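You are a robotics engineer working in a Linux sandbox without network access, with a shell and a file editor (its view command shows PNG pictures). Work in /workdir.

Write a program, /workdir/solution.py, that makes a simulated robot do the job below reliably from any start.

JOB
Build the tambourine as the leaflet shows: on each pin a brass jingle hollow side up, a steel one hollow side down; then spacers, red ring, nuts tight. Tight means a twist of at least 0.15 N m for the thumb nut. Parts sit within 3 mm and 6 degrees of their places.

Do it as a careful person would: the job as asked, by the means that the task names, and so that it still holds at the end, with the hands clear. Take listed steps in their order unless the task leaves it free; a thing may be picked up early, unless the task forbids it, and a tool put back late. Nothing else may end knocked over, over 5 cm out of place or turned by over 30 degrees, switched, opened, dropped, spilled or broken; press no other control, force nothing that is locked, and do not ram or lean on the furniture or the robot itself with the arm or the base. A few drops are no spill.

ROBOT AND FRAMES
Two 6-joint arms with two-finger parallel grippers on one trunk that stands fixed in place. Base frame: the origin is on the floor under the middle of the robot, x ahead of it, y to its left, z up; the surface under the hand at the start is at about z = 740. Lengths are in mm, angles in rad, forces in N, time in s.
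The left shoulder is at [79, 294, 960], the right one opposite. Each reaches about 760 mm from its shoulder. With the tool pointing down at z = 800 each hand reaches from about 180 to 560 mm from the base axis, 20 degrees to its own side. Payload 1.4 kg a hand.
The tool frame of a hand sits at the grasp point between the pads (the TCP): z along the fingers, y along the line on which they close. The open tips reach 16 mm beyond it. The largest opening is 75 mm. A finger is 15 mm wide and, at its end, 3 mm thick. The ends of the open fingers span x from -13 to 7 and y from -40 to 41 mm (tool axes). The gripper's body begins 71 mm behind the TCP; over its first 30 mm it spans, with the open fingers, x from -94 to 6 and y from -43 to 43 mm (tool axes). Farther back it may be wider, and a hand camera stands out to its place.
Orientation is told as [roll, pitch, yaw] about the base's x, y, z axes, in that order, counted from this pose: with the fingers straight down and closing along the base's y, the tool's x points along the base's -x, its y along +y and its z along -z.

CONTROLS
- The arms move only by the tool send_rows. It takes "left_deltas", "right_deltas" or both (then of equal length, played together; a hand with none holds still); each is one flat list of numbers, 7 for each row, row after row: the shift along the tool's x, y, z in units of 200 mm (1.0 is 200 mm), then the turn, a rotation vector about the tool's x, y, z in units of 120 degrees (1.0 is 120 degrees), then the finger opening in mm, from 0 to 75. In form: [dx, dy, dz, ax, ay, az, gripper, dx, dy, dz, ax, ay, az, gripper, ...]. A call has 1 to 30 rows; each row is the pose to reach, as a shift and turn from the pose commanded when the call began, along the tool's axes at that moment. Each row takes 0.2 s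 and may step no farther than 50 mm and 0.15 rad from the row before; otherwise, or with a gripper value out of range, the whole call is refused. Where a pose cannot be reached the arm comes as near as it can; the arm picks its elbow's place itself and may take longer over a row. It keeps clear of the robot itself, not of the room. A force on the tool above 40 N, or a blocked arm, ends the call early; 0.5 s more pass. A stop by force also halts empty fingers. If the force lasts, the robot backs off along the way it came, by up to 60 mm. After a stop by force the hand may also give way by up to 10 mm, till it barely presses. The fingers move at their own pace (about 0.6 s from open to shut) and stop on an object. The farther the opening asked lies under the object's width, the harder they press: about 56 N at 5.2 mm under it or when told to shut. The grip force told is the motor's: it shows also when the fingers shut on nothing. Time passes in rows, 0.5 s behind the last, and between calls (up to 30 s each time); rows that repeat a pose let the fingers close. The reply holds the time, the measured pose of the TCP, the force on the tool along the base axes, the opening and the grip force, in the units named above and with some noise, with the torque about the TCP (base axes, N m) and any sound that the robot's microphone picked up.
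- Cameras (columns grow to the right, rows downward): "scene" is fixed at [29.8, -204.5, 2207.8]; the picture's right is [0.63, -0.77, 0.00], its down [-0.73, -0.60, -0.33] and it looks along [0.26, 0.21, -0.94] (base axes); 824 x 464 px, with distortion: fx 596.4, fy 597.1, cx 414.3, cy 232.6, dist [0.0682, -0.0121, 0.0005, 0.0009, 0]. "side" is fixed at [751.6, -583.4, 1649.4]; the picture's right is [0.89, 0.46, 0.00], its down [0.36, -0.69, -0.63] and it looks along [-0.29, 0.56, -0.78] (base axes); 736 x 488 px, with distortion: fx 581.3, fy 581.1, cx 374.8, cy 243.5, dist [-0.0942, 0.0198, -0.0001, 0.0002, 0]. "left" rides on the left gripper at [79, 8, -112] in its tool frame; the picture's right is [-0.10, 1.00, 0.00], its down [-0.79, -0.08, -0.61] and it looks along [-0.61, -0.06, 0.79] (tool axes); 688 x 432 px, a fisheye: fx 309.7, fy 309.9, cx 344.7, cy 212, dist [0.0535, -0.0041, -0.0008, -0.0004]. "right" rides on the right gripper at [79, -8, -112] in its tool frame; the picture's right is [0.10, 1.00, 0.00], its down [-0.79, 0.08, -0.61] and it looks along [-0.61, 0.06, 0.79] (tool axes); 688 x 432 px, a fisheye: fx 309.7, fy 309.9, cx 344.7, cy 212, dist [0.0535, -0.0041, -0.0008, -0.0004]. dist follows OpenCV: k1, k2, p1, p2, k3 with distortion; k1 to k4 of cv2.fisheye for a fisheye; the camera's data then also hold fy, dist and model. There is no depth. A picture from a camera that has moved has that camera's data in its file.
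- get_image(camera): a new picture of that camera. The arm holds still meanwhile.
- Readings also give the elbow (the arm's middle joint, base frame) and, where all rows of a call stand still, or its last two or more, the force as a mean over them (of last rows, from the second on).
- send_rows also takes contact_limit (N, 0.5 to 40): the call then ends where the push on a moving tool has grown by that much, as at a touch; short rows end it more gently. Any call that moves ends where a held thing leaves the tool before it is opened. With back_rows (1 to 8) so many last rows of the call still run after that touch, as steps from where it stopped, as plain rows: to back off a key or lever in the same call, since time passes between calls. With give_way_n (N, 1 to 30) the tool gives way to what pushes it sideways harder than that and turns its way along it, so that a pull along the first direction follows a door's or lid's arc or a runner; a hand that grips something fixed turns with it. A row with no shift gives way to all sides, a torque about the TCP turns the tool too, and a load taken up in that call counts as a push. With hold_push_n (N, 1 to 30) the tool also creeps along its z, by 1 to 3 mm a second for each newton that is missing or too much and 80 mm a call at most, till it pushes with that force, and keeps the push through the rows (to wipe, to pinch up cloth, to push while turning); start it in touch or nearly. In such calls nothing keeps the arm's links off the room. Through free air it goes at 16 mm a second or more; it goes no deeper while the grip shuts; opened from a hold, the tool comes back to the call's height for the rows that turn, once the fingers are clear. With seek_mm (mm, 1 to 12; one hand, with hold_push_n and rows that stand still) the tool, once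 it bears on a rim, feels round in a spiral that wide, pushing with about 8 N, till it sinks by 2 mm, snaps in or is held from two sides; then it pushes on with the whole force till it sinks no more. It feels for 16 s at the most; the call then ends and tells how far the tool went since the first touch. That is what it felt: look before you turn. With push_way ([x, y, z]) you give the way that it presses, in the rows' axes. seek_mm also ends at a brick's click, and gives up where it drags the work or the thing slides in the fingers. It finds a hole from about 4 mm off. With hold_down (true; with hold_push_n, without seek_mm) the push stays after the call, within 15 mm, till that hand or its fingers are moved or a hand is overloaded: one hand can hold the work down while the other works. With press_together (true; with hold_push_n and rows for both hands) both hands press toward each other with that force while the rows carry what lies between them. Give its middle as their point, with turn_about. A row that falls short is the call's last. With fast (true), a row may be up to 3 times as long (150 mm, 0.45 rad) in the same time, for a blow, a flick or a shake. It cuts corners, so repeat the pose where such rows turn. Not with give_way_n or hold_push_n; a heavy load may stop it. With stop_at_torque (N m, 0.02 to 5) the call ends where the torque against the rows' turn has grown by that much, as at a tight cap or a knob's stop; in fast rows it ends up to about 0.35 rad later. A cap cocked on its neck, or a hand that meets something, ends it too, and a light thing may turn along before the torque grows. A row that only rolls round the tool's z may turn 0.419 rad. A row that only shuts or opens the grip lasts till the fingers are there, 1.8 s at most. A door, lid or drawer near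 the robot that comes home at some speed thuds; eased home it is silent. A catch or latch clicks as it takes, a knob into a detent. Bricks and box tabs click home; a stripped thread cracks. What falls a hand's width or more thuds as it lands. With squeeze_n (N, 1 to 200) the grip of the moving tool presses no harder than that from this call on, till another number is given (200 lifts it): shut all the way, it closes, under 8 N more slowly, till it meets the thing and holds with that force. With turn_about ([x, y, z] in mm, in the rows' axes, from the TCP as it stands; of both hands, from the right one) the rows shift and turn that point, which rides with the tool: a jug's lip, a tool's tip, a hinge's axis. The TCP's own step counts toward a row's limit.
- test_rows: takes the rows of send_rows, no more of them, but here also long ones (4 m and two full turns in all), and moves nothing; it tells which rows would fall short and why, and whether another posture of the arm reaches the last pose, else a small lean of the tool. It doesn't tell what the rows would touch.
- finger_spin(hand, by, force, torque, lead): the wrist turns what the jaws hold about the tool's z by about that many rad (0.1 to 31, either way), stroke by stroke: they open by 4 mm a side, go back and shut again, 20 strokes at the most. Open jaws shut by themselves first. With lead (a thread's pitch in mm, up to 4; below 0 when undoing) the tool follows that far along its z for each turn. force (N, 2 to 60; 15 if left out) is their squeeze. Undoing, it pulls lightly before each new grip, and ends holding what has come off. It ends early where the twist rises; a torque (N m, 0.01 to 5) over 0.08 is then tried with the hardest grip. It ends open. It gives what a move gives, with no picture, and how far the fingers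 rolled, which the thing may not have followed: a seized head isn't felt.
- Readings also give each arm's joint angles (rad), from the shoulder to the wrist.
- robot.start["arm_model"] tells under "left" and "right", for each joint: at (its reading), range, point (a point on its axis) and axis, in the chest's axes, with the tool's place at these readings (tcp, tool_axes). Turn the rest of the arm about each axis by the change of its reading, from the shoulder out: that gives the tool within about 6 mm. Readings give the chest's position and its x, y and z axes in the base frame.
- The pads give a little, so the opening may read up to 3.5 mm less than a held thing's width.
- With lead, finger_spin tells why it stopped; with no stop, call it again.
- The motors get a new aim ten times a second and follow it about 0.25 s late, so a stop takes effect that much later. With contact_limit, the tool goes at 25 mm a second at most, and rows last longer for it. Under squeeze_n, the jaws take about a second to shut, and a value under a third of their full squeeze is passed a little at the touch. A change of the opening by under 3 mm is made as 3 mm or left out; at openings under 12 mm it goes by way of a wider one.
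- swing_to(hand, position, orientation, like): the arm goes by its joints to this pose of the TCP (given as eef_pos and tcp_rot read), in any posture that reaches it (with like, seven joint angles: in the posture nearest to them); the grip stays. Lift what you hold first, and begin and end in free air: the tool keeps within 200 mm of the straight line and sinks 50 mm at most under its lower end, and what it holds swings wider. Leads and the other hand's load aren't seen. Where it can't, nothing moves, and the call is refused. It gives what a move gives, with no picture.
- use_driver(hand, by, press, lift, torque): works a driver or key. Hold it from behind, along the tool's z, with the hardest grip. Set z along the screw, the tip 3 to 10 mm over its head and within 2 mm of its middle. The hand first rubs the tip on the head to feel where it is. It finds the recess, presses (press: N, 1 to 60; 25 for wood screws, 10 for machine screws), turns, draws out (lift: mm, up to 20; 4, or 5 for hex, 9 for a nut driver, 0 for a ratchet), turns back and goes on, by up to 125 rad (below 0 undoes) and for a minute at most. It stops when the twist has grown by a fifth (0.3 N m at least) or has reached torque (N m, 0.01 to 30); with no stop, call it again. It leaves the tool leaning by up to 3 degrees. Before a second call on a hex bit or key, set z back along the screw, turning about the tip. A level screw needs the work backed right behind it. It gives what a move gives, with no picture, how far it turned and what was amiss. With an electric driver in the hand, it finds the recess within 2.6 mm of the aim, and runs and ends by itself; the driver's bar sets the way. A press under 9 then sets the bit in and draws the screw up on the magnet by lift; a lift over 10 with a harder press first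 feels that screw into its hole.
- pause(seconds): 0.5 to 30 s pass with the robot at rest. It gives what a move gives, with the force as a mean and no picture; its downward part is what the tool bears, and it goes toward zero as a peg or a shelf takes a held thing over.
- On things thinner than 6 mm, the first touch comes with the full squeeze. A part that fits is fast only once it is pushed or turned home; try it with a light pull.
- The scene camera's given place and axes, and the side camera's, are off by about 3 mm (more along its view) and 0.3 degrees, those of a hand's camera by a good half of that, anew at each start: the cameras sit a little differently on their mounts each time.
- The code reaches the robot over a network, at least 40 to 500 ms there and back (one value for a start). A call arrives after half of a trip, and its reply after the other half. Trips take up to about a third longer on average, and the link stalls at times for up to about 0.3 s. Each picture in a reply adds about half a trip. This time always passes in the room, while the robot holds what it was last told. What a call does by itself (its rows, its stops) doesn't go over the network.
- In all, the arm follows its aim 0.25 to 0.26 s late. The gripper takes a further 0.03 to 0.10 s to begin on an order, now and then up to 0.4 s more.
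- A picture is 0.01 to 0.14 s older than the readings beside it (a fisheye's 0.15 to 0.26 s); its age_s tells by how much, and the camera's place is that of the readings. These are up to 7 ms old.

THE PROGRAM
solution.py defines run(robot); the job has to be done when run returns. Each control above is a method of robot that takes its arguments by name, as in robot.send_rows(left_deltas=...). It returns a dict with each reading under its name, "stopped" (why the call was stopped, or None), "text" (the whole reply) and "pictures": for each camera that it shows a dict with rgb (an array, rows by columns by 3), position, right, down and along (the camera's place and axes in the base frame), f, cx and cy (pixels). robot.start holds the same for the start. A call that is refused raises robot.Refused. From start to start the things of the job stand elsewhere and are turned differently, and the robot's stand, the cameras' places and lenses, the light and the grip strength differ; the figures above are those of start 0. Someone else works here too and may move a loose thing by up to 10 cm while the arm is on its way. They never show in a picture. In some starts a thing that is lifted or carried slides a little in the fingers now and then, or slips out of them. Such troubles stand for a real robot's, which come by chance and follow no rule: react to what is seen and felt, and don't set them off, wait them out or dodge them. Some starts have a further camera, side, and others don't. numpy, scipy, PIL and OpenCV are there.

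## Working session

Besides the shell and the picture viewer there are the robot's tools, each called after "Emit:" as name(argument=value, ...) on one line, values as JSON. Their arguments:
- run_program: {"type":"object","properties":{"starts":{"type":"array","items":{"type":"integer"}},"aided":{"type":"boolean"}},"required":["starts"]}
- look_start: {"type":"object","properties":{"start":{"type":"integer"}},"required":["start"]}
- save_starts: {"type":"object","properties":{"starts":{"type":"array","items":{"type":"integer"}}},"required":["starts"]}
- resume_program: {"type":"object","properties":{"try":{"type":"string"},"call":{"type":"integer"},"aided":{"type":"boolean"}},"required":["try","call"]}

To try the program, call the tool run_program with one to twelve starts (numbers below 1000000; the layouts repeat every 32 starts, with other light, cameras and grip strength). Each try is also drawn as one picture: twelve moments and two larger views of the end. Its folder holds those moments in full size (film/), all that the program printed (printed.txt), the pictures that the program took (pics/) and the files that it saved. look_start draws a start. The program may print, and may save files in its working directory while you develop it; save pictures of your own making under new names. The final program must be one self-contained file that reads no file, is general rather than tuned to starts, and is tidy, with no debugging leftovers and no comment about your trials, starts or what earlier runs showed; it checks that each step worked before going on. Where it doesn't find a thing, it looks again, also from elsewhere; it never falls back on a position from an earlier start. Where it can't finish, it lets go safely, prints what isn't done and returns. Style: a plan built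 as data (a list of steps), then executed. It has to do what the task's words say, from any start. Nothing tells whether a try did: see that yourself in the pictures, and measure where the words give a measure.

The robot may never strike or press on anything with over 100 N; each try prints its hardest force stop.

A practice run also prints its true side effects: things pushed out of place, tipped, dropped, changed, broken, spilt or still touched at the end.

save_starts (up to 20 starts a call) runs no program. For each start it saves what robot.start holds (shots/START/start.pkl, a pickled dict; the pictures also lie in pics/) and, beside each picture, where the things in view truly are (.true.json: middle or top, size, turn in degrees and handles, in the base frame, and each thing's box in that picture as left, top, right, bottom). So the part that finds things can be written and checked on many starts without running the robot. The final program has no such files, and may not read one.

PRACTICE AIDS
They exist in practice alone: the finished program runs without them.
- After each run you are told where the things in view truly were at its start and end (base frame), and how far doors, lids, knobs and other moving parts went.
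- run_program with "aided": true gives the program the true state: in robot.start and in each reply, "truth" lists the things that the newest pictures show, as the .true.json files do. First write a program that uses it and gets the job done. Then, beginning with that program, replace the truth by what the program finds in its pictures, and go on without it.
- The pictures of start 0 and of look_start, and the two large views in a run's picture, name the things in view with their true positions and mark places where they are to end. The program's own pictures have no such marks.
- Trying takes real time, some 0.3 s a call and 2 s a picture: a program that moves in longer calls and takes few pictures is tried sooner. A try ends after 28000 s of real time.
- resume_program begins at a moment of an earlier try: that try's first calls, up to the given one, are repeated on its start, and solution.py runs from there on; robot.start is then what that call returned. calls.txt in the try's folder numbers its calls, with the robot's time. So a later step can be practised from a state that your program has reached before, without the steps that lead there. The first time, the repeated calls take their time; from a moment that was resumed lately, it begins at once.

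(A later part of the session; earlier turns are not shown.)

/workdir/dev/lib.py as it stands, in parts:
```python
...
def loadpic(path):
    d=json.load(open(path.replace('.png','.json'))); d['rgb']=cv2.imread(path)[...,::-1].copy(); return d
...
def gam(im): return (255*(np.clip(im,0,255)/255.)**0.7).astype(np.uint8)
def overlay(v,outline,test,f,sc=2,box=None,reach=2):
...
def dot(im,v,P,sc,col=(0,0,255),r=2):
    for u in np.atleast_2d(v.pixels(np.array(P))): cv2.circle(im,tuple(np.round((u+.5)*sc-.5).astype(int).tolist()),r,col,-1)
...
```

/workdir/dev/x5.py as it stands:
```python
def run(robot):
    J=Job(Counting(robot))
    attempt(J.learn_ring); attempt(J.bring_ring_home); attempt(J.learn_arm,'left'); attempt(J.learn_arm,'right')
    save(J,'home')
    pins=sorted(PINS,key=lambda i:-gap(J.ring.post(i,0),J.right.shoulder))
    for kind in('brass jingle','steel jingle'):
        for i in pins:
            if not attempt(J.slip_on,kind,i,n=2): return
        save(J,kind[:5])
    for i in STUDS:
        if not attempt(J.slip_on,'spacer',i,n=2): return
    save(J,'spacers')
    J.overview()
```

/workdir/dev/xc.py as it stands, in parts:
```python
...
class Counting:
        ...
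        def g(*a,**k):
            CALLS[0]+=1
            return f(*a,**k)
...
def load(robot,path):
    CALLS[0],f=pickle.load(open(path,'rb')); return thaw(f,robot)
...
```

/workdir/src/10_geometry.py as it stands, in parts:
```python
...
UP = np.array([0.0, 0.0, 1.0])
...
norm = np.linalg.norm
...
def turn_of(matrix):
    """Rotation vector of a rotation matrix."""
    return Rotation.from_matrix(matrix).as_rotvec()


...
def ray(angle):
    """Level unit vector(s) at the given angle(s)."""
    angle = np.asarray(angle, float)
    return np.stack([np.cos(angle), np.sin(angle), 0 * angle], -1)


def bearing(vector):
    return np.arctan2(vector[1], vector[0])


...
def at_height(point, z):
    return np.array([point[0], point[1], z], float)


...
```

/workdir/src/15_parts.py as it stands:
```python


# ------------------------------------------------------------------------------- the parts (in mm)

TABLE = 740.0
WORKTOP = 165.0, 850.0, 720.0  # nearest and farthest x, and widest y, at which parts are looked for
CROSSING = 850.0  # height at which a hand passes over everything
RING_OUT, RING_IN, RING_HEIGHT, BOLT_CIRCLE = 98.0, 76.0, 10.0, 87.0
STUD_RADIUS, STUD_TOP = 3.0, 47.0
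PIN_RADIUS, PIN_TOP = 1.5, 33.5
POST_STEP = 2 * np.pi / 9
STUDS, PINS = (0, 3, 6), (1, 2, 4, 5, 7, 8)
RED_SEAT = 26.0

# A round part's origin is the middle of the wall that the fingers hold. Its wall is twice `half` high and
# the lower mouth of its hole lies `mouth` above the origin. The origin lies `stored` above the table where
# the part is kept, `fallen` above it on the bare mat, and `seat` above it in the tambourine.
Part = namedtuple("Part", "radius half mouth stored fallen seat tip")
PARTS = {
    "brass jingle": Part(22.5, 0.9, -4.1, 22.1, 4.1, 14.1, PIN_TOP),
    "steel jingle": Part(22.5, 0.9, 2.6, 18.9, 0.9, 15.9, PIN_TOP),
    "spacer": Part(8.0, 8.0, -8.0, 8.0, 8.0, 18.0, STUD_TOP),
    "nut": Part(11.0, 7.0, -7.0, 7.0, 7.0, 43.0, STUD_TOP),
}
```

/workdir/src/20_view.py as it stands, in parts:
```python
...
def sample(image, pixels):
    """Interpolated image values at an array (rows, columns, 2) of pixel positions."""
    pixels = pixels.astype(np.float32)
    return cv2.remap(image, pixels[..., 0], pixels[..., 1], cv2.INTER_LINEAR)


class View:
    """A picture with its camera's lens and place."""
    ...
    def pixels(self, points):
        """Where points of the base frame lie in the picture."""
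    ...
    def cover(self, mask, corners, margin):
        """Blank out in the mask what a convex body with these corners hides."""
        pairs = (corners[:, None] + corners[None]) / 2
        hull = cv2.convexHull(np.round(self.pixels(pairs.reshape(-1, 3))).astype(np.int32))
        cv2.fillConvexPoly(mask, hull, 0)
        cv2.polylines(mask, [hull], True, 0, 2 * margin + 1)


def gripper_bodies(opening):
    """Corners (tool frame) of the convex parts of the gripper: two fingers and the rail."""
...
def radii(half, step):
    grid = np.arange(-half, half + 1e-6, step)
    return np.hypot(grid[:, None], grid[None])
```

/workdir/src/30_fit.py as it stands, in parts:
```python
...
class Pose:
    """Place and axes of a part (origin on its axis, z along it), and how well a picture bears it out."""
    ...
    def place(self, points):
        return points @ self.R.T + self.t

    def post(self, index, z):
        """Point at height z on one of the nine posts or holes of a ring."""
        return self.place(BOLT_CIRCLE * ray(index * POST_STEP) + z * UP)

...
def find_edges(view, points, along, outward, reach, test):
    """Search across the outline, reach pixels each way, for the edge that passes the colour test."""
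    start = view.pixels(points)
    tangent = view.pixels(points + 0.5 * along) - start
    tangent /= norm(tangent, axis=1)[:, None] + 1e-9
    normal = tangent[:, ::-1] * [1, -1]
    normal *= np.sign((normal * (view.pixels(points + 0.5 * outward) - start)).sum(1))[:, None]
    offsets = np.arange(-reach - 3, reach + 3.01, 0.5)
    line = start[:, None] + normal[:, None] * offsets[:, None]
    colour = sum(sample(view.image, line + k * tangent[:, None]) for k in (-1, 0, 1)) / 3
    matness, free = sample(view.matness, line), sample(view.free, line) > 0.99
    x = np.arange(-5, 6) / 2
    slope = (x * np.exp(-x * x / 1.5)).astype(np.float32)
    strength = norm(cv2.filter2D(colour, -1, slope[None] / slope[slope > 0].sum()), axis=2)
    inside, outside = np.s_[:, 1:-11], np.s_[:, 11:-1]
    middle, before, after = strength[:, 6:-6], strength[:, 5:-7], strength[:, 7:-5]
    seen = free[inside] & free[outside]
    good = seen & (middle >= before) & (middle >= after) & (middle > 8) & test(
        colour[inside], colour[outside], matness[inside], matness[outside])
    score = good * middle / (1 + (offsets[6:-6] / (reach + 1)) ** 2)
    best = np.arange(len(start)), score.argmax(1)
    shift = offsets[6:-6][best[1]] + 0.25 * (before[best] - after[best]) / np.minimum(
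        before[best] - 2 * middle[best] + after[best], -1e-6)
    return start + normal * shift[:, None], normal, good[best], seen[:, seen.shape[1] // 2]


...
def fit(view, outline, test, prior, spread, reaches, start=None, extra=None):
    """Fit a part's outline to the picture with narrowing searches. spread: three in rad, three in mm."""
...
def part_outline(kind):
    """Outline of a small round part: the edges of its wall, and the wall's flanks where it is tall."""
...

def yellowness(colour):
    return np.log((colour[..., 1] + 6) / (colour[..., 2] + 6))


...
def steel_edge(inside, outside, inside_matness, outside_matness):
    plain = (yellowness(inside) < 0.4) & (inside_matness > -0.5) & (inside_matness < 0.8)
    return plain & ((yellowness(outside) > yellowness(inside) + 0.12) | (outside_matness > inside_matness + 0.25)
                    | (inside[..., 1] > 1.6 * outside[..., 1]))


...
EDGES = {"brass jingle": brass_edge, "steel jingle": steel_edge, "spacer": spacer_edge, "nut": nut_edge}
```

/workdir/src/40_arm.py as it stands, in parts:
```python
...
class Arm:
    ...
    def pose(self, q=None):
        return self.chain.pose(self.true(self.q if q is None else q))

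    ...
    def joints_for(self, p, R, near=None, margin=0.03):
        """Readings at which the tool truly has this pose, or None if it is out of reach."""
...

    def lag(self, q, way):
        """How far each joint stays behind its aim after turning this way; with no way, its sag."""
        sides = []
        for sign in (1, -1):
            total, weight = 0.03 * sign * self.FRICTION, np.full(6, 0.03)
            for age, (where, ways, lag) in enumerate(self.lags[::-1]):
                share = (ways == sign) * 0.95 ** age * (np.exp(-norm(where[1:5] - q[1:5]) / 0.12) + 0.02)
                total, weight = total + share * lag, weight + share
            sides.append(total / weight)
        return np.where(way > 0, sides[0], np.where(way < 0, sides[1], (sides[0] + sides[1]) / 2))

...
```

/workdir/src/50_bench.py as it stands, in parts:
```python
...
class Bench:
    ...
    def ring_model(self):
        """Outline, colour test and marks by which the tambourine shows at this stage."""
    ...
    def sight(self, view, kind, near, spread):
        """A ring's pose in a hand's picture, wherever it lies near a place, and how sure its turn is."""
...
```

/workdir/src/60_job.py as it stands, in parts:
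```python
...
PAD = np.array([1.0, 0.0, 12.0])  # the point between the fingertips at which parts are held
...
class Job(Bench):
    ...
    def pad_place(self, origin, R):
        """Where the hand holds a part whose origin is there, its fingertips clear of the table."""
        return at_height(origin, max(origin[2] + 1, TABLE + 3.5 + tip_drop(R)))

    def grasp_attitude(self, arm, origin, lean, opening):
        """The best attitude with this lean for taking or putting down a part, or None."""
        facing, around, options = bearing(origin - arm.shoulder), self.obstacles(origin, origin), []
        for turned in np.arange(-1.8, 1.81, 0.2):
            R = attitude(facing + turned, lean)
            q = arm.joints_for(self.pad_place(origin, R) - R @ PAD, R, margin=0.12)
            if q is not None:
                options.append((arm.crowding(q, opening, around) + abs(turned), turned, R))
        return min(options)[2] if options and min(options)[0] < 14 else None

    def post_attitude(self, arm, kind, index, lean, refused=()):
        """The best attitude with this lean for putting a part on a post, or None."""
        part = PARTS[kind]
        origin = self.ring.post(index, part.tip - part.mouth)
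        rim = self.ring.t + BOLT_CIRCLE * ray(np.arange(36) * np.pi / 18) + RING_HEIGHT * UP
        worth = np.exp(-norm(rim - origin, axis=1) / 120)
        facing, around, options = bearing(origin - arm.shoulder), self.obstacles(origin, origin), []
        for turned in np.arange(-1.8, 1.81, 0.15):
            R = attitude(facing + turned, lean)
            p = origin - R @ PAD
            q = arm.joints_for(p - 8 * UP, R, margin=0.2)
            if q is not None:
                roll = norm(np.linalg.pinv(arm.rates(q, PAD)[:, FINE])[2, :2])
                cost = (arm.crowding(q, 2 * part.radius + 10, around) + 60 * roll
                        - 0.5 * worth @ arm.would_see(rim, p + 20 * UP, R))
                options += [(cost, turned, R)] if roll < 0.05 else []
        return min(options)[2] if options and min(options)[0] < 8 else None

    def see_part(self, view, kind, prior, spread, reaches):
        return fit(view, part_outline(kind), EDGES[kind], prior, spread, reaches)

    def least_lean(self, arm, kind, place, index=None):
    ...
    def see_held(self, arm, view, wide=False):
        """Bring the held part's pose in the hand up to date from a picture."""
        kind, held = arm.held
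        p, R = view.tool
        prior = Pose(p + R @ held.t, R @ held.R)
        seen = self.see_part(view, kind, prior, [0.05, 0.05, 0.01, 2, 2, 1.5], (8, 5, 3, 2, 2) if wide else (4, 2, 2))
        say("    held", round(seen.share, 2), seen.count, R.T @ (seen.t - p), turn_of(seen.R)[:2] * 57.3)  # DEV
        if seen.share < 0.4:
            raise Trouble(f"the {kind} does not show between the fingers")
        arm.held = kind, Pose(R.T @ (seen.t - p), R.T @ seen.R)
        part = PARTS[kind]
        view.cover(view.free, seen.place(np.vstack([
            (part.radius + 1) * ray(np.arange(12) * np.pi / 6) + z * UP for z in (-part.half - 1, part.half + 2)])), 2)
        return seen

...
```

```bash
cd /workdir && sed -n '/STEP slip_on (.steel jingle., 4) 0/,$p' runs/016_start1/log.txt | cut -c1-140 | head -40; cat > dev/r1.py <<'E'
exec(open('/workdir/dev/lib.py').read())
def say(*a): pass
CLOCK=[0]
def recview(run,r):
    v=View(loadpic(f"/workdir/runs/{run}/pics/{r['call']:03d}_{r['arm']}.png")); v.p,v.R,v.tool=r['p'],r['R'],r['tool']; p,R=v.tool
    for b in gripper_bodies(r['opening']): v.cover(v.free,b@R.T+p,5)
    return v
def recs(run): return pickle.load(open(f'/workdir/runs/{run}/records.pkl','rb'))
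def P(d): return Pose(d['t'],d['R'])
def ringmodel(r):
    b=object.__new__(Bench); b.fitted=r['fitted']; b.capped=False; return b.ring_model()
def show(run,r,sc=3,half=(110,75)):
    v=recview(run,r); s,g=P(r['seen']),P(r['ring'])
    im=overlay(v,part_outline(r['kind']),EDGES[r['kind']],s,sc); o,t,m=ringmodel(r); im2=overlay(v,o,t,g,sc)
    base=np.ascontiguousarray(cv2.resize(gam(v.image[...,::-1]),None,fx=sc,fy=sc,interpolation=cv2.INTER_CUBIC)); ch=(im2!=base).any(2); im[ch]=im2[ch]
    for i in range(9): dot(im,v,g.post(i,STUD_TOP if i in STUDS else PIN_TOP),sc,(0,0,255),2)
    dot(im,v,s.place(PARTS[r['kind']].mouth*UP),sc,(255,0,0),2)
    c=(v.pixels(s.t)*sc).astype(int); x0,y0=max(0,c[0]-half[0]*sc),max(0,c[1]-half[1]*sc)
    return im[y0:y0+2*half[1]*sc,x0:x0+2*half[0]*sc]
if __name__=='__main__' and len(sys.argv)>2:
    run=sys.argv[1]; R=recs(run); ims=[show(run,R[int(i)]) for i in sys.argv[2:]]
    h=max(i.shape[0] for i in ims); w=max(i.shape[1] for i in ims); ims=[cv2.copyMakeBorder(i,0,h-i.shape[0],0,w-i.shape[1],0) for i in ims]
    if len(ims)%2: ims.append(0*ims[0])
    cv2.imwrite('/tmp/a.png',np.vstack([np.hstack(ims[k:k+2]) for k in range(0,len(ims),2)]))
E
python dev/r1.py 016_start1 0 7 8 13
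```

```text
448 STEP slip_on ('steel jingle', 4) 0 call 196
454   fetch steel jingle [ 570. -368.] lean 0.0 0.53 62 [-0.2  1.8 -2.5] [ 1.1 -6.  -4.6]
457   approach right [  0.   23.1 -22.8   2.3  -1.1   2.3] [ 0.3  0.2 -6.1]
462   approach right [  0.6   4.4 -27.5  18.5  -1.3  -2.6] [1.3 0.4 4.5]
467   approach right [ 0.1 -4.2 23.5 -9.8  0.9  1.3] [-2.5  0.1 -3.6]
469   closed 44.9 [-0.2 -2.3  9.4]
480   approach right [ 1.9  0.6  5.6 -4.5  2.9  3. ] [-0.7  0.  -1.8]
480     held 0.73 53 [-0.4  2.4 10.5] [0.9 9.1]
480     ring 0.84 79 6 [ 1.1  1.9 -1.2] [-0.1 -0.  -0.2]
480     TRUTH steel jingle [-0.4  1.3 -2.5] 35
480    hover [41.3 -4.9 -1. ] [ 5.7  4.5 20.6]
484   approach right [ -0.6   2.  -11.9   9.8   0.9  -1. ] [0.6 0.  2. ]
484     held 0.77 56 [-0.4  2.3 10.5] [2.8 1. ]
484     ring 0.8 69 6 [ 0.6 -0.4 -1. ] [-0.1 -0.   0.1]
484     TRUTH steel jingle [ 0.5  1.2 -3.1] 42
484    hover [47.5  0.1  6.8] [ 5.3  5.9 24. ]
486    dip 8 [-0.7 -2.5 -0.6] [-1.8 -2.3  2.9]
486     held 0.76 56 [-0.3  2.4 10.9] [-2.3 -1. ]
486     ring 0.88 85 6 [-0.9  0.  -1.9] [-0.3  0.1 -0. ]
486     TRUTH steel jingle [-0.5  1.3 -3. ] 42
486    contact 0.1 [ 0.  -1.8]
490       nudge [-3.7 47.8] [-0.3  0.8 -1.3  1.  -5.9 48.8]
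492    dip 8 [-0.2 -0.2 -0.5] [-1.4 -2.   3. ]
492     held 0.76 56 [-0.6  2.4 11.3] [-2.  -0.7]
492     ring 0.88 84 6 [-0.2 -0.5 -1.9] [-0.3  0.1  0.1]
492     TRUTH steel jingle [ 0.6  2.  -2.8] 41
492    contact -0.9 [-0.7  0.2]
496       nudge [ -5.6 -13.2] [ -0.1   0.4   0.1   0.5  -8.3 -14.1]
498       nudge [2.3 4.6] [ 0.9 -0.5  0.5  1.   5.   8.8]
499    dip 8 [-1.6 -0.2  0. ] [-2.1 -2.5  2.7]
499     held 0.78 58 [-0.8  2.3 11.7] [-2.  -0.8]
499     ring 0.89 87 6 [-0.3  0.1 -1.9] [-0.3  0.1 -0.1]
499     TRUTH steel jingle [ 0.3  1.7 -3.1] 41
499    contact -0.8 [-1.5 -0.1]
503       nudge [18.6  0. ] [-1.6  2.7 -0.5  0.8 14.2  2.2]
504    dip 8 [ 1.  -0.1  0.3] [-1.9 -0.9  3.8]
504     held 0.77 57 [-1.2  2.3 12.3] [-1.4 -2.2]
504     ring 0.87 83 6 [ 0.4  0.1 -2.1] [-0.3  0.   0.1]
504     TRUTH steel jingle [ 0.9  2.  -4.2] 42
504    contact -0.5 [ 1.2 -0.4]Traceback (most recent call last):
  File "/workdir/dev/r1.py", line 21, in <module>
    run=sys.argv[1]; R=recs(run); ims=[show(run,R[int(i)]) for i in sys.argv[2:]]
                                       ~~~~^^^^^^^^^^^^^^^
  File "/workdir/dev/r1.py", line 13, in show
    v=recview(run,r); s,g=P(r['seen']),P(r['ring'])
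  File "/workdir/dev/r1.py", line 5, in recview
    v=View(loadpic(f"/workdir/runs/{run}/pics/{r['call']:03d}_{r['arm']}.png")); v.p,v.R,v.tool=r['p'],r['R'],r['tool']; p,R=v.tool
           ~~~~~~~^^^^^^^^^^^^^^^^^^^^^^^^^^^^^^^^^^^^^^^^^^^^^^^^^^^^^^^^^^^^
  File "<string>", line 6, in loadpic
FileNotFoundError: [Errno 2] No such file or directory: '/workdir/runs/016_start1/pics/108_right.json'
```

View /tmp/a.png

```text
The path /tmp/a.png does not exist. Please provide a valid path.
```

```bash
cd /workdir && ls runs/016_start1/pics | grep png | tail -32 | tr '\n' ' '; sed -n '1,12p;100,112p' runs/016_start1/calls.txt | cut -c1-110; wc -l runs/016_start1/calls.txt
```

```text
126_right.png 128_right.png 131_right.png 137_right.png 146_right.png 149_right.png 154_right.png 164_right.png 167_right.png 173_right.png 181_right.png 183_right.png 189_right.png 196_right.png 199_right.png 204_right.png 212_right.png 214_right.png 221_right.png 225_right.png 233_right.png 236_right.png 245_right.png 247_right.png 249_right.png 253_right.png 258_right.png 262_right.png 269_right.png 274_right.png 282_right.png 286_right.png 1 0.9 s swing_to
2 2.9 s send_rows
3 3.6 s swing_to
4 5.9 s send_rows
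5 6.0 s get_image
6 7.7 s get_image
7 13.9 s send_rows
8 17.7 s send_rows
9 17.8 s get_image
10 23.2 s send_rows
11 23.3 s get_image
12 30.2 s send_rows
100 253.0 s send_rows
101 253.1 s get_image
102 258.8 s send_rows
103 258.9 s get_image
104 262.6 s send_rows
105 265.0 s send_rows
106 266.2 s send_rows
107 272.9 s send_rows
108 272.9 s get_image
109 274.9 s send_rows
110 276.7 s send_rows
111 278.5 s send_rows
112 280.7 s send_rows
245 runs/016_start1/calls.txt
```

```bash
cd /workdir && python - <<'E'
p='dev/lib.py'; s=open(p).read()
s+='''
def picpath(run,call):
    calls=[int(l.split()[0]) for l in open(f'/workdir/runs/{run}/calls.txt') if 'get_image' in l]
    pics=sorted((f for f in glob.glob(f'/workdir/runs/{run}/pics/*.png') if int(f.split('/')[-1].split('_')[0])>0),key=lambda f:int(f.split('/')[-1].split('_')[0]))
    return pics[len(pics)-len(calls)+calls.index(call)]
'''
open(p,'w').write(s)
p='dev/r1.py'; s=open(p).read()
s=s.replace('''loadpic(f"/workdir/runs/{run}/pics/{r['call']:03d}_{r['arm']}.png")''','''loadpic(picpath(run,r['call']))''')
open(p,'w').write(s)
E
python dev/r1.py 016_start1 0 7 8 13
```

```text
(no output)
```

View /tmp/a.png

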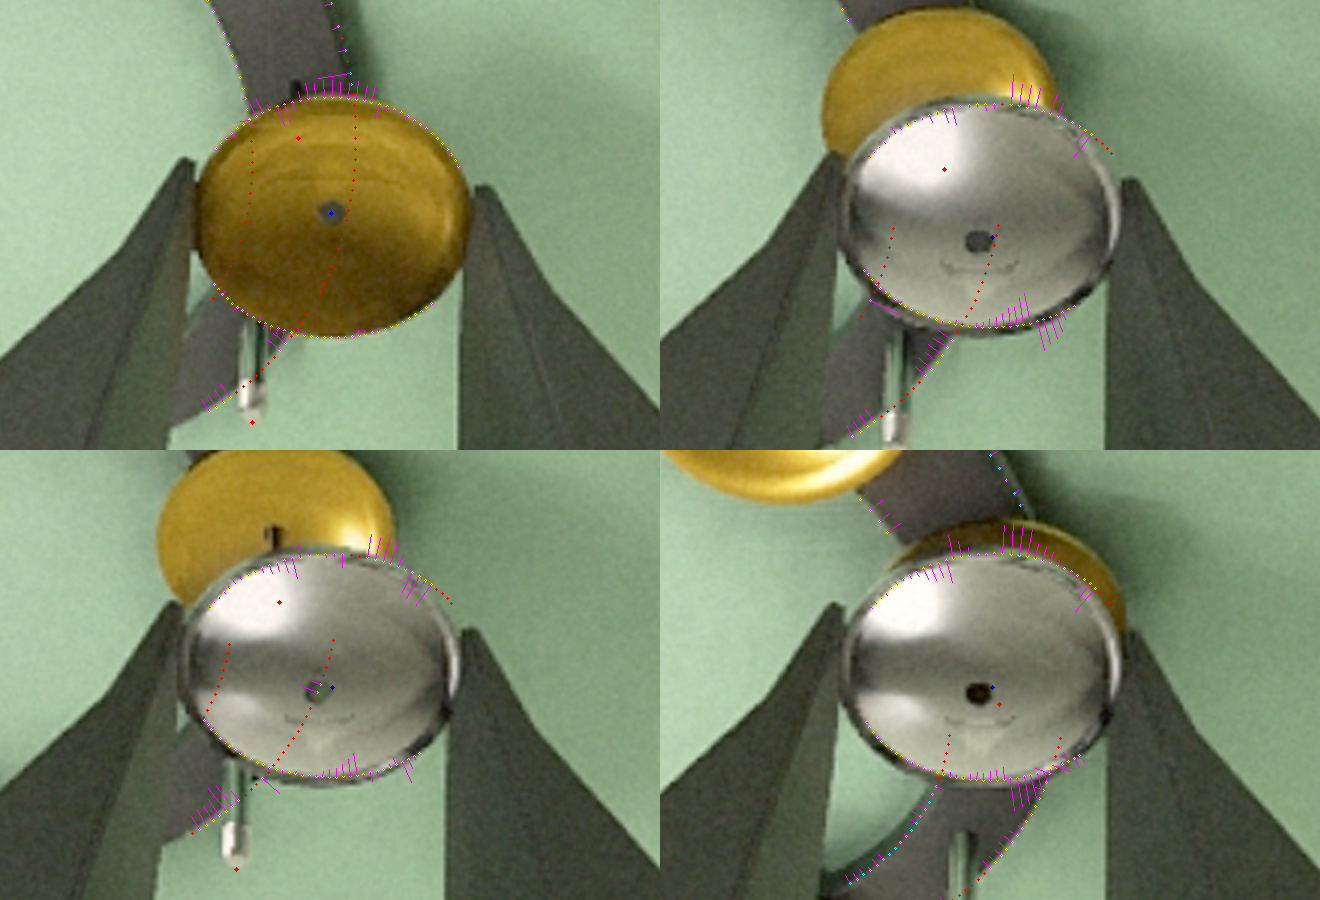

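```bash
cd /workdir && cat dev/crop.py && python dev/crop.py /tmp/a.png 1 2 688 runs/016_start1/pics/225_right.png:344:216 2>/dev/null; python - <<'E'
import cv2,numpy as np
a=cv2.imread('/workdir/runs/016_start1/pics/225_right.png'); b=cv2.imread('/workdir/runs/016_start1/pics/245_right.png'); c=cv2.imread('/workdir/runs/016_start1/pics/282_right.png')
def z(im,x,y,w,h,s): return cv2.resize(im[y:y+h,x:x+w],None,fx=s,fy=s,interpolation=cv2.INTER_CUBIC)
top=np.hstack([a,c]); bot=np.hstack([z(a,260,130,172,108,4),z(b,275,195,172,108,4)])
cv2.imwrite('/tmp/a.png',np.vstack([top,bot]))
E
```

```text
import sys, cv2, numpy as np
# usage: crop.py out scale cols size file:cx:cy ...
out,sc,cols,sz=sys.argv[1],float(sys.argv[2]),int(sys.argv[3]),int(sys.argv[4])
T=[]
for a in sys.argv[5:]:
    f,x,y=a.split(':'); i=cv2.imread(f); c=cv2.getRectSubPix(i,(sz,sz),(float(x),float(y)))
    c=cv2.resize(c,None,fx=sc,fy=sc,interpolation=cv2.INTER_CUBIC)
    c=(255*(c/255.)**0.7).astype(np.uint8); T.append(c)
while len(T)%cols: T.append(T[0]*0)
cv2.imwrite(out,np.vstack([np.hstack(T[i:i+cols]) for i in range(0,len(T),cols)]))
```

View /tmp/a.png

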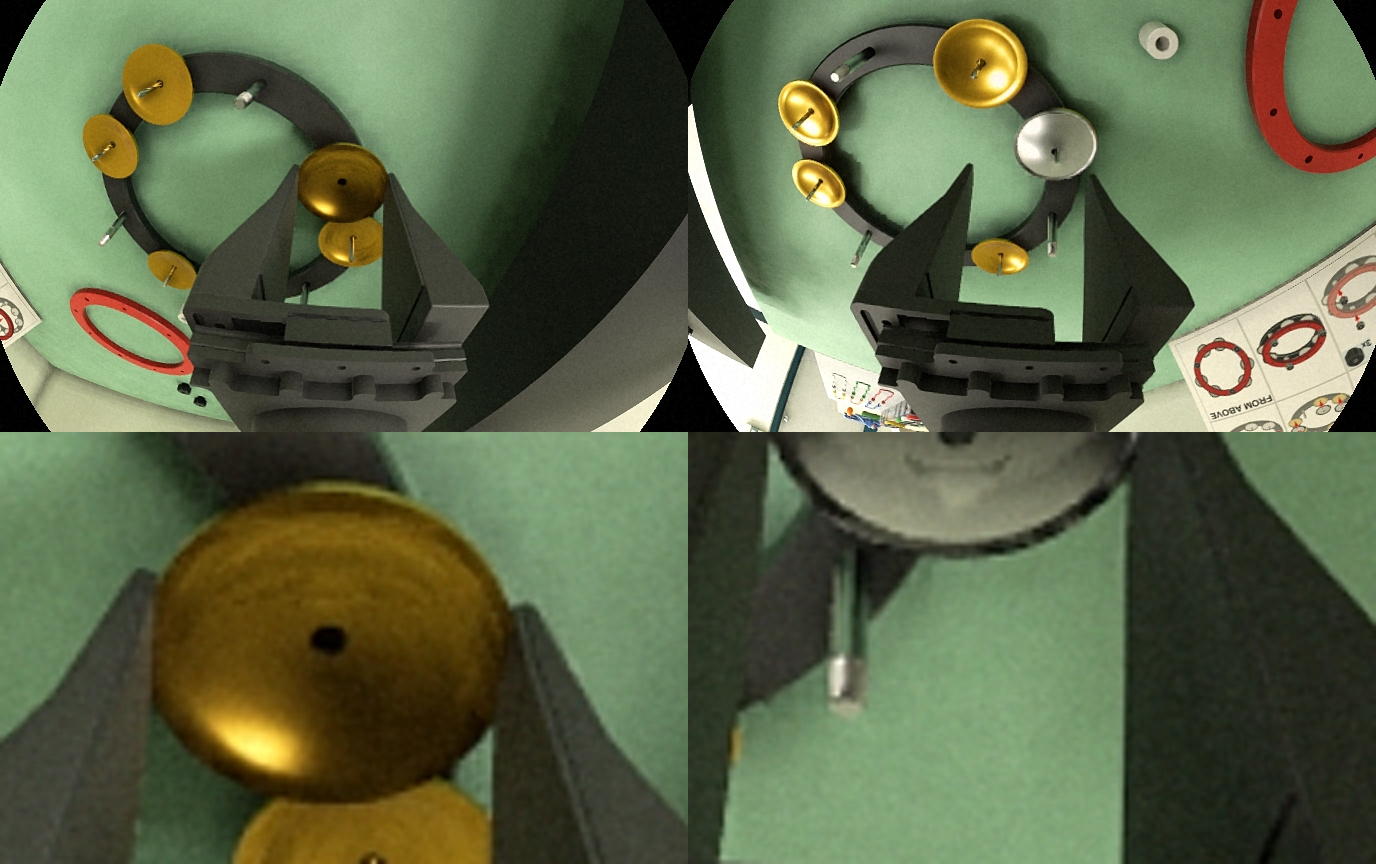

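```bash
cd /workdir && python - <<'E'
p='src/30_fit.py'; s=open(p).read()
s=s.replace('''    strength = norm(cv2.filter2D(colour, -1, slope[None] / slope[slope > 0].sum()), axis=2)
''','''    slope = slope[None] / slope[slope > 0].sum()
    if test is steel_edge:  # steel mirrors light and dark; only the gain in colour tells its edge
        strength = 1.5 * cv2.filter2D(np.ptp(colour, axis=2), -1, slope)
    else:
        strength = norm(cv2.filter2D(colour, -1, slope), axis=2)
''')
s=s.replace('''    plain = (yellowness(inside) < 0.4) & (inside_matness > -0.5) & (inside_matness < 0.8)
    return plain & ((yellowness(outside) > yellowness(inside) + 0.12) | (outside_matness > inside_matness + 0.25)
                    | (inside[..., 1] > 1.6 * outside[..., 1]))
''','''    plain = (yellowness(inside) < 0.45) & (inside_matness > -0.6) & (inside_matness < 0.8)
    return plain & (np.ptp(outside, axis=-1) > np.ptp(inside, axis=-1) + 6)
''')
s=s.replace('''def yellowness(colour):''','''def eye_marks(view, pose, height, reach=2.0):
    """The middle of a jingle's hole in the picture, as a mark for the fit."""
    step, size = 0.25, 4.0
    grid = np.arange(-reach - size, reach + size + 1e-6, step)
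    points = pose.place(np.stack(np.broadcast_arrays(grid[:, None], grid[None], height), -1))
    pixels = view.pixels(points)
    if sample(view.free, pixels).min() < 0.99:
        return []
    colour, r = np.log(sample(view.image, pixels) + 20), radii(size, step)
    inner, outer = (r < JINGLE_HOLE - 0.3), (r > JINGLE_HOLE + 0.3) & (r < size)
    kernel = (inner / inner.sum() - outer / outer.sum()).astype(np.float32)
    n = round(size / step)
    score = norm(cv2.filter2D(colour, -1, kernel), axis=2)[n:-n, n:-n]
    weights = np.clip(score - 0.8 * score.max(), 0, None)
    if score.max() < 0.15 or weights[1:-1, 1:-1].sum() < 0.97 * weights.sum():
        return []
    pixel = view.pixels((points[n:-n, n:-n] * weights[..., None]).sum((0, 1)) / weights.sum())
    return [([height * UP] * 2, [pixel] * 2, np.eye(2), [10.0] * 2)]


def yellowness(colour):''')
open(p,'w').write(s)
p='src/15_parts.py'; s=open(p).read()
s=s.replace("RED_SEAT = 26.0\n","RED_SEAT = 26.0\nJINGLE_HOLE = 2.4\n")
open(p,'w').write(s)
E
cat > dev/r2.py <<'E'
exec(open('/workdir/dev/r1.py').read().split("if __name__")[0])
run=sys.argv[1]; R=recs(run); sel=[int(a) for a in sys.argv[2:]]; ims=[]
for k,r in enumerate(R):
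    if 'jingle' not in r['kind']: continue
    v=recview(run,r); p,T=v.tool; kind=r['kind']; old=P(r['seen'])
    loc=T.T@(old.t-p)*[1,0,1]; prior=Pose(p+T@loc)
    s=fit(v,part_outline(kind),EDGES[kind],prior,[.05,.05,.01,2,2,1.5],(8,5,3,2,2))
    h=PARTS[kind].mouth+0.5
    m=eye_marks(v,s,h,3.); d=(m[0][1][0]-v.pixels(s.place(h*UP))) if m else None
    g=P(r['ring']); e=None
    if r['a'] and r['b']:
        e=(s.t-g.t)-(np.array(r['a']['centre'])-at_height(r['b']['centre'],740)); sight=s.t-v.p; hh=ray(bearing(sight)); e=np.array([e@hh,e@np.cross(UP,hh),e[2]])
    print(k,kind[:5],round(s.share,2),s.count,T.T@(s.t-p),'tilt',(turn_of(s.R)[:2]*57.3).round(),'eye',d,'err',e,round(np.degrees(np.arccos(-sight[2]/norm(sight)))))
    if k in sel: r['seen']=dict(t=s.t,R=s.R); ims.append(show(run,r,4,(80,56)))
if ims:
    if len(ims)%2: ims.append(0*ims[0])
    cv2.imwrite('/tmp/a.png',np.vstack([np.hstack(ims[k:k+2]) for k in range(0,len(ims),2)]))
E
python dev/r2.py 016_start1 7 8 10 13
```

```text
0 brass 0.88 67 [-1.32  0.39 13.61] tilt [ 2. -1.] eye [-0.09 -0.82] err [ 0.34 -1.14 -0.91] 33
1 brass 0.78 60 [ 0.64  0.27 14.15] tilt [ 3. -3.] eye [ 0.36 -0.44] err [ 0.98 -0.78  0.32] 33
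2 brass 0.87 68 [ 2.26  0.39 16.24] tilt [ 3. -2.] eye [1.33 0.02] err [ 0.5   0.25 -0.01] 33
3 brass 0.98 78 [ 1.88  0.4  15.99] tilt [ 1. -3.] eye [-0.05 -0.17] err [-0.98  0.97  0.85] 32
4 brass 0.88 65 [-0.64  0.52 12.95] tilt [ 1. -2.] eye [ 0.68 -0.34] err [-0.88 -0.65  2.01] 36
5 brass 0.88 63 [-0.58  0.72 13.3 ] tilt [ 3. -3.] eye [-1.24 -1.13] err [-1.42 -0.28  2.66] 36
6 brass 0.67 48 [-1.23  0.02 14.29] tilt [-1. -0.] eye [ 0.35 -0.31] err [ 0.01 -1.84  1.82] 32
7 steel 0.72 52 [-0.51  0.02 10.6 ] tilt [ 2. -2.] eye [0.57 1.99] err [-0.67 -1.04 -2.72] 34
8 steel 0.82 59 [-0.12 -0.09  9.78] tilt [-3. -7.] eye [0.17 1.69] err [-0.2  -1.16 -2.66] 41
9 steel 0.54 39 [-0.02  0.37  9.87] tilt [-6. -5.] eye [-0.26  1.72] err [-1.18 -0.7  -2.41] 41
10 steel 0.62 45 [0.11 0.45 9.76] tilt [-5. -4.] eye [-0.58  1.79] err [-0.52  0.16 -1.8 ] 41
11 steel 0.62 45 [-0.08  0.49 10.12] tilt [-6. -4.] eye [-0.57  1.91] err [-0.82 -0.12 -2.11] 41
12 steel 0.64 47 [-0.03  0.42 10.14] tilt [-6. -5.] eye [-0.38  2.04] err [-0.8   0.29 -2.68] 42
13 steel 0.67 49 [-0.35  0.48 10.48] tilt [-6. -4.] eye [-0.81  1.98] err [-0.11 -0.62 -2.25] 40
14 steel 0.64 47 [-1.01  0.91 10.91] tilt [-7. -3.] eye [-1.69  1.49] err [ 0.01 -0.07 -3.09] 42
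```

View /tmp/a.png

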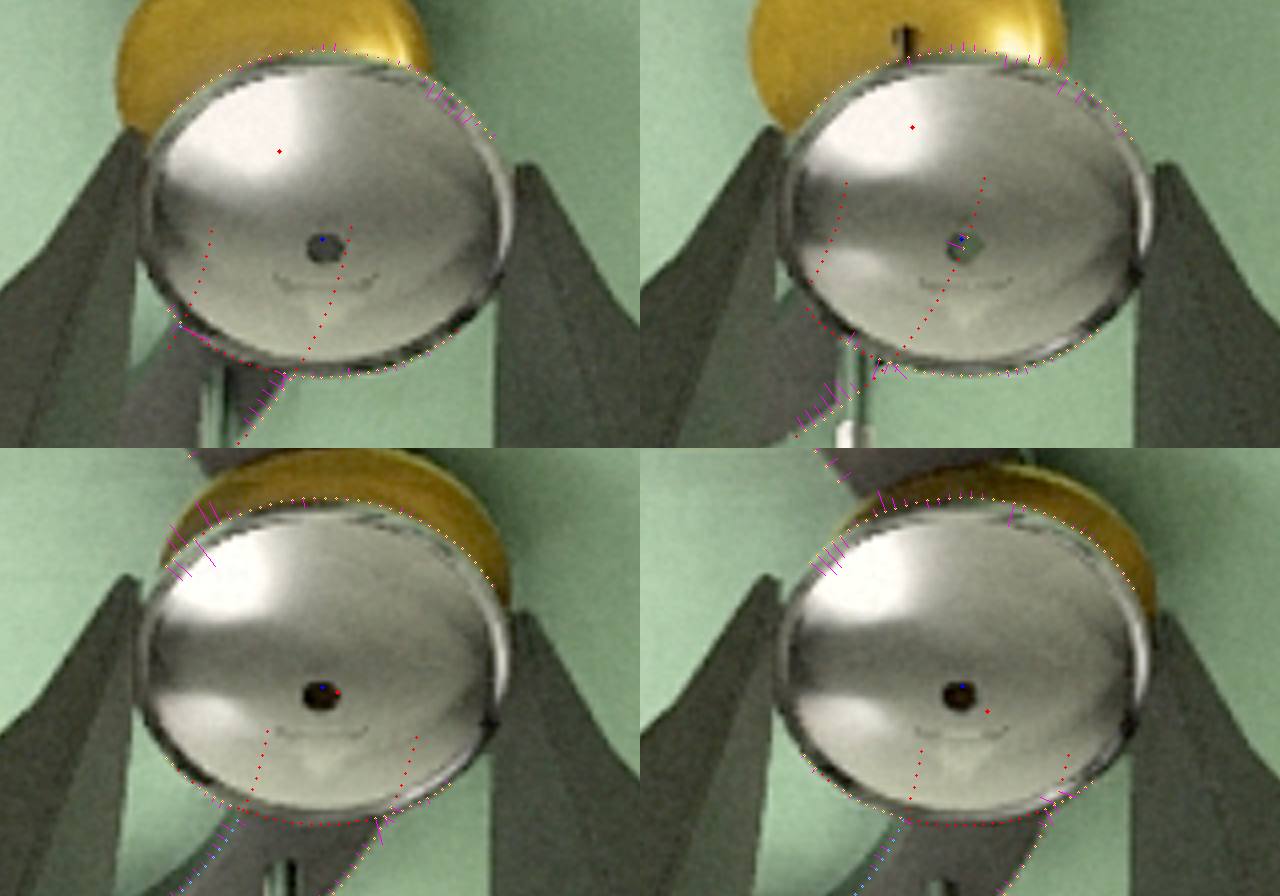

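```bash
cd /workdir && python - <<'E'
import cv2,numpy as np
np.set_printoptions(linewidth=200)
im=cv2.imread('/workdir/runs/016_start1/pics/247_right.png')[...,::-1]
import sys
exec(open('/workdir/dev/r1.py').read().split("if __name__")[0])
R=recs('016_start1'); r=R[8]; v=recview('016_start1',r); c=v.pixels(r['seen']['t']).round().astype(int); print(c)
for x,ys in((c[0]-12,range(c[1]-46,c[1]-32)),(c[0]+8,range(c[1]+30,c[1]+44))):
    print(v.image[list(ys),x-1:x+2].mean(1).T.round().astype(int))
r=R[0]; v=recview('016_start1',r); c=v.pixels(r['seen']['t']).round().astype(int)
for x,ys in((c[0]+8,range(c[1]+33,c[1]+47)),):
    print(v.image[list(ys),x-1:x+2].mean(1).T.round().astype(int))
E
```

```text
[346 189]
[[122 114 101  74  63  74 123 112 144 185 184 186 188 189]
 [ 89  87  83  70  67  79 124 110 143 184 184 184 186 185]
 [ 19  23  33  36  43  61 109  95 127 167 167 169 172 172]]
[[148 129 104  84  80  50  73 140 130 128 124 127 129 129]
 [153 135 107  85  82  58  94 169 163 162 158 162 164 164]
 [125 109  86  68  66  41  67 132 120 119 114 118 119 119]]
[[ 58  61  68 100 126 135 130 130 130 132 131 131 132 134]
 [ 38  44  61 106 149 168 169 169 169 171 169 169 170 171]
 [  2   7  22  68 106 124 123 124 122 124 124 124 126 125]]
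```

```bash
cd /workdir && python - <<'E'
p='src/15_parts.py'; s=open(p).read()
s=s.replace("4.1, 14.1, PIN_TOP","4.1, 16.2, PIN_TOP").replace("0.9, 15.9, PIN_TOP","0.9, 18.2, PIN_TOP")
s+='''EYES = {"brass jingle": -3.7, "steel jingle": 4.0}  # height above the origin at which the hole shows
'''
open(p,'w').write(s)
p='src/30_fit.py'; s=open(p).read()
s=s.replace('''    slope = slope[None] / slope[slope > 0].sum()
    if test is steel_edge:  # steel mirrors light and dark; only the gain in colour tells its edge
        strength = 1.5 * cv2.filter2D(np.ptp(colour, axis=2), -1, slope)
    else:
        strength = norm(cv2.filter2D(colour, -1, slope), axis=2)
''','''    change = cv2.filter2D(colour, -1, slope[None] / slope[slope > 0].sum())
    if test is steel_edge:  # steel mirrors light and dark, so only the change of hue tells its edge
        change = 2 * (change - change.mean(2, keepdims=True))
    strength = norm(change, axis=2)
''')
open(p,'w').write(s)
p='src/40_arm.py'; s=open(p).read()
s=s.replace('''    def lag(self, q, way):''','''    def at_ease(self, p, R, margin):
        """Readings for a pose from which the hand can also go straight up and a little outward, or None."""
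        q = self.joints_for(p, R, margin=margin)
        beyond = p + 25 * UP + 10 * ray(bearing(p - self.shoulder))
        return q if q is not None and self.joints_for(beyond, R, q) is not None else None

    def lag(self, q, way):''')
open(p,'w').write(s)
p='src/60_job.py'; s=open(p).read()
s=s.replace("q = arm.joints_for(self.pad_place(origin, R) - R @ PAD, R, margin=0.12)","q = arm.at_ease(self.pad_place(origin, R) - R @ PAD, R, 0.12)")
s=s.replace("q = arm.joints_for(p - 8 * UP, R, margin=0.2)","q = arm.at_ease(p - 5 * UP, R, 0.2)")
s=s.replace('''    def see_part(self, view, kind, prior, spread, reaches):
        return fit(view, part_outline(kind), EDGES[kind], prior, spread, reaches)
''','''    def see_part(self, view, kind, prior, spread, reaches, eye=False):
        marks = (lambda view, pose: eye_marks(view, pose, EYES[kind])) if eye and kind in EYES else None
        return fit(view, part_outline(kind), EDGES[kind], prior, spread, reaches, extra=marks)
''')
s=s.replace("[0.05, 0.05, 0.01, 2, 2, 1.5], (8, 5, 3, 2, 2) if wide else (4, 2, 2))","[0.03, 0.03, 0.01, 1.5, 1.5, 1.5], (8, 5, 3, 2, 2) if wide else (4, 2, 2), True)")
open(p,'w').write(s)
p='dev/r2.py'; s=open(p).read()
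s=s.replace("[.05,.05,.01,2,2,1.5],(8,5,3,2,2))","[.03,.03,.01,1.5,1.5,1.5],(8,5,3,2,2),extra=lambda v,q:eye_marks(v,q,EYES[kind]))").replace("h=PARTS[kind].mouth+0.5","h=EYES[kind]")
open(p,'w').write(s)
E
python dev/r2.py 016_start1; ./build.sh dev/xc.py dev/x5.py
```

```text
0 brass 0.97 74 [-1.39  0.39 13.94] tilt [ 1. -2.] eye [-0.02 -0.55] err [ 0.4  -1.14 -1.24] 33
1 brass 0.68 52 [ 0.77  0.42 14.09] tilt [ 2. -3.] eye [ 0.16 -0.21] err [ 0.88 -0.62  0.38] 33
2 brass 0.88 69 [ 2.39  0.46 15.91] tilt [ 2. -2.] eye [1.11 0.06] err [0.36 0.33 0.31] 33
3 brass 0.98 78 [ 1.91  0.4  15.95] tilt [ 1. -2.] eye [-0.02 -0.04] err [-1.    0.97  0.89] 32
4 brass 0.88 65 [-0.48  0.6  12.74] tilt [ 1. -2.] eye [ 0.46 -0.17] err [-1.05 -0.55  2.21] 36
5 brass 0.8 57 [-0.2   0.37 12.84] tilt [ 2. -2.] eye [-0.69 -0.76] err [-1.83 -0.6   3.12] 36
6 brass 0.67 49 [-1.3   0.15 14.55] tilt [-0. -0.] eye [ 0.12 -0.13] err [ 0.08 -1.72  1.56] 32
7 steel 0.74 53 [-0.06  0.14  9.73] tilt [ 2. -1.] eye [0.14 0.5 ] err [-1.11 -0.9  -1.84] 34
8 steel 0.85 61 [ 0.46 -0.11  8.64] tilt [-2. -5.] eye [0.03 0.06] err [-0.92 -1.14 -1.61] 41
9 steel 0.68 48 [1.16 0.19 7.98] tilt [-4. -4.] eye [0.02 0.17] err [-2.62 -0.77 -0.7 ] 41
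10 steel 0.71 51 [0.94 0.16 8.39] tilt [-3. -3.] eye [0.01 0.28] err [-1.55 -0.05 -0.56] 41
11 steel 0.64 46 [0.78 0.16 8.79] tilt [-3. -3.] eye [0.03 0.49] err [-1.87 -0.38 -0.91] 41
12 steel 0.51 37 [-0.28  0.06 13.11] tilt [-1. -0.] eye [0.27 3.3 ] err [-0.15 -0.09 -5.6 ] 41
13 steel 0.68 48 [0.61 0.14 8.79] tilt [-3. -3.] eye [-0.15  0.31] err [-1.28 -0.87 -0.68] 40
14 steel 0.44 32 [-0.36  0.09 13.05] tilt [-0.  1.] eye [-0.01  3.4 ] err [-0.39 -0.8  -5.31] 41
```

Emit:
run_program(starts=[28,29], aided=true)

```text
start 28: the program ran to its end; ended at 392 s after 166 calls; force stops 0; side effects: tb steel2 is still touched; picture: runs/017_start28/film.png
truly, at the start (base frame, mm): pin ring middle [450.0, 118.0, 763.0], turned -90.0 degrees; top ring middle [605.0, 392.0, 745.0], turned 2.0 degrees; brass jingle middle [423.0, -121.0, 761.0], turned -70.0 degrees; steel jingle middle [569.0, -68.0, 761.0], turned -70.0 degrees; brass jingle middle [449.0, -194.0, 761.0], turned -70.0 degrees; steel jingle middle [596.0, -142.0, 761.0], turned -70.0 degrees; brass jingle middle [475.0, -268.0, 761.0], turned -70.0 degrees; steel jingle middle [622.0, -215.0, 761.0], turned -70.0 degrees; brass jingle middle [496.0, -95.0, 761.0], turned -70.0 degrees; steel jingle middle [643.0, -42.0, 761.0], turned -70.0 degrees; brass jingle middle [522.0, -168.0, 761.0], turned -70.0 degrees; steel jingle middle [669.0, -116.0, 761.0], turned -70.0 degrees; brass jingle middle [548.0, -242.0, 761.0], turned -70.0 degrees; steel jingle middle [695.0, -189.0, 761.0], turned -70.0 degrees; spacer middle [659.0, 220.0, 748.0], turned -109.0 degrees; spacer middle [607.0, 131.0, 748.0], turned -130.0 degrees
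truly, at the end (base frame, mm): pin ring middle [342.0, 14.0, 763.0], turned -83.0 degrees; top ring middle [605.0, 392.0, 745.0], turned 2.0 degrees; brass jingle middle [345.0, 101.0, 755.0], turned -138.0 degrees; steel jingle middle [569.0, -67.0, 761.0], turned -71.0 degrees; brass jingle middle [401.0, 78.0, 755.0], turned 70.0 degrees; steel jingle middle [410.0, 82.0, 792.0], turned 57.0 degrees; brass jingle middle [415.0, -34.0, 755.0], turned 23.0 degrees; steel jingle middle [621.0, -214.0, 761.0], turned -71.0 degrees; brass jingle middle [367.0, -71.0, 755.0], turned 176.0 degrees; steel jingle middle [643.0, -41.0, 761.0], turned -71.0 degrees; brass jingle middle [255.0, 33.0, 755.0], turned -28.0 degrees; steel jingle middle [669.0, -115.0, 761.0], turned -71.0 degrees; brass jingle middle [263.0, -27.0, 755.0], turned -48.0 degrees; steel jingle middle [694.0, -188.0, 761.0], turned -71.0 degrees; spacer middle [659.0, 220.0, 748.0], turned -109.0 degrees; spacer middle [607.0, 131.0, 748.0], turned -130.0 degrees

start 29: the program ran to its end; ended at 431 s after 178 calls; force stops 0; side effects: none; picture: runs/017_start29/film.png
truly, at the start (base frame, mm): pin ring middle [565.0, 192.0, 763.0], turned 94.0 degrees; top ring middle [629.0, 458.0, 745.0], turned -101.0 degrees; brass jingle middle [354.0, 24.0, 761.0], turned -104.0 degrees; steel jingle middle [506.0, -14.0, 761.0], turned -104.0 degrees; brass jingle middle [335.0, -51.0, 761.0], turned -104.0 degrees; steel jingle middle [486.0, -90.0, 761.0], turned -104.0 degrees; brass jingle middle [316.0, -127.0, 761.0], turned -104.0 degrees; steel jingle middle [467.0, -165.0, 761.0], turned -104.0 degrees; brass jingle middle [430.0, 5.0, 761.0], turned -104.0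 degrees; steel jingle middle [581.0, -33.0, 761.0], turned -104.0 degrees; brass jingle middle [411.0, -70.0, 761.0], turned -104.0 degrees; steel jingle middle [562.0, -109.0, 761.0], turned -104.0 degrees; brass jingle middle [391.0, -146.0, 761.0], turned -104.0 degrees; steel jingle middle [543.0, -185.0, 761.0], turned -104.0 degrees; spacer middle [485.0, 616.0, 748.0], turned -124.0 degrees; spacer middle [461.0, 576.0, 748.0], turned -96.0 degrees
truly, at the end (base frame, mm): pin ring middle [361.0, 181.0, 763.0], turned 43.0 degrees; top ring middle [629.0, 458.0, 745.0], turned -101.0 degrees; brass jingle middle [413.0, 251.0, 755.0], turned -139.0 degrees; steel jingle middle [506.0, -14.0, 761.0], turned -105.0 degrees; brass jingle middle [356.0, 269.0, 755.0], turned -92.0 degrees; steel jingle middle [487.0, -89.0, 761.0], turned -105.0 degrees; brass jingle middle [242.0, 191.0, 743.0], turned -61.0 degrees; steel jingle middle [467.0, -164.0, 761.0], turned -105.0 degrees; brass jingle middle [440.0, 141.0, 755.0], turned -6.0 degrees; steel jingle middle [582.0, -33.0, 761.0], turned -105.0 degrees; brass jingle middle [274.0, 191.0, 755.0], turned -90.0 degrees; steel jingle middle [562.0, -109.0, 761.0], turned -105.0 degrees; brass jingle middle [396.0, 100.0, 755.0], turned 16.0 degrees; steel jingle middle [542.0, -184.0, 761.0], turned -105.0 degrees; spacer middle [485.0, 616.0, 748.0], turned -124.0 degrees; spacer middle [461.0, 576.0, 748.0], turned -96.0 degrees
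```

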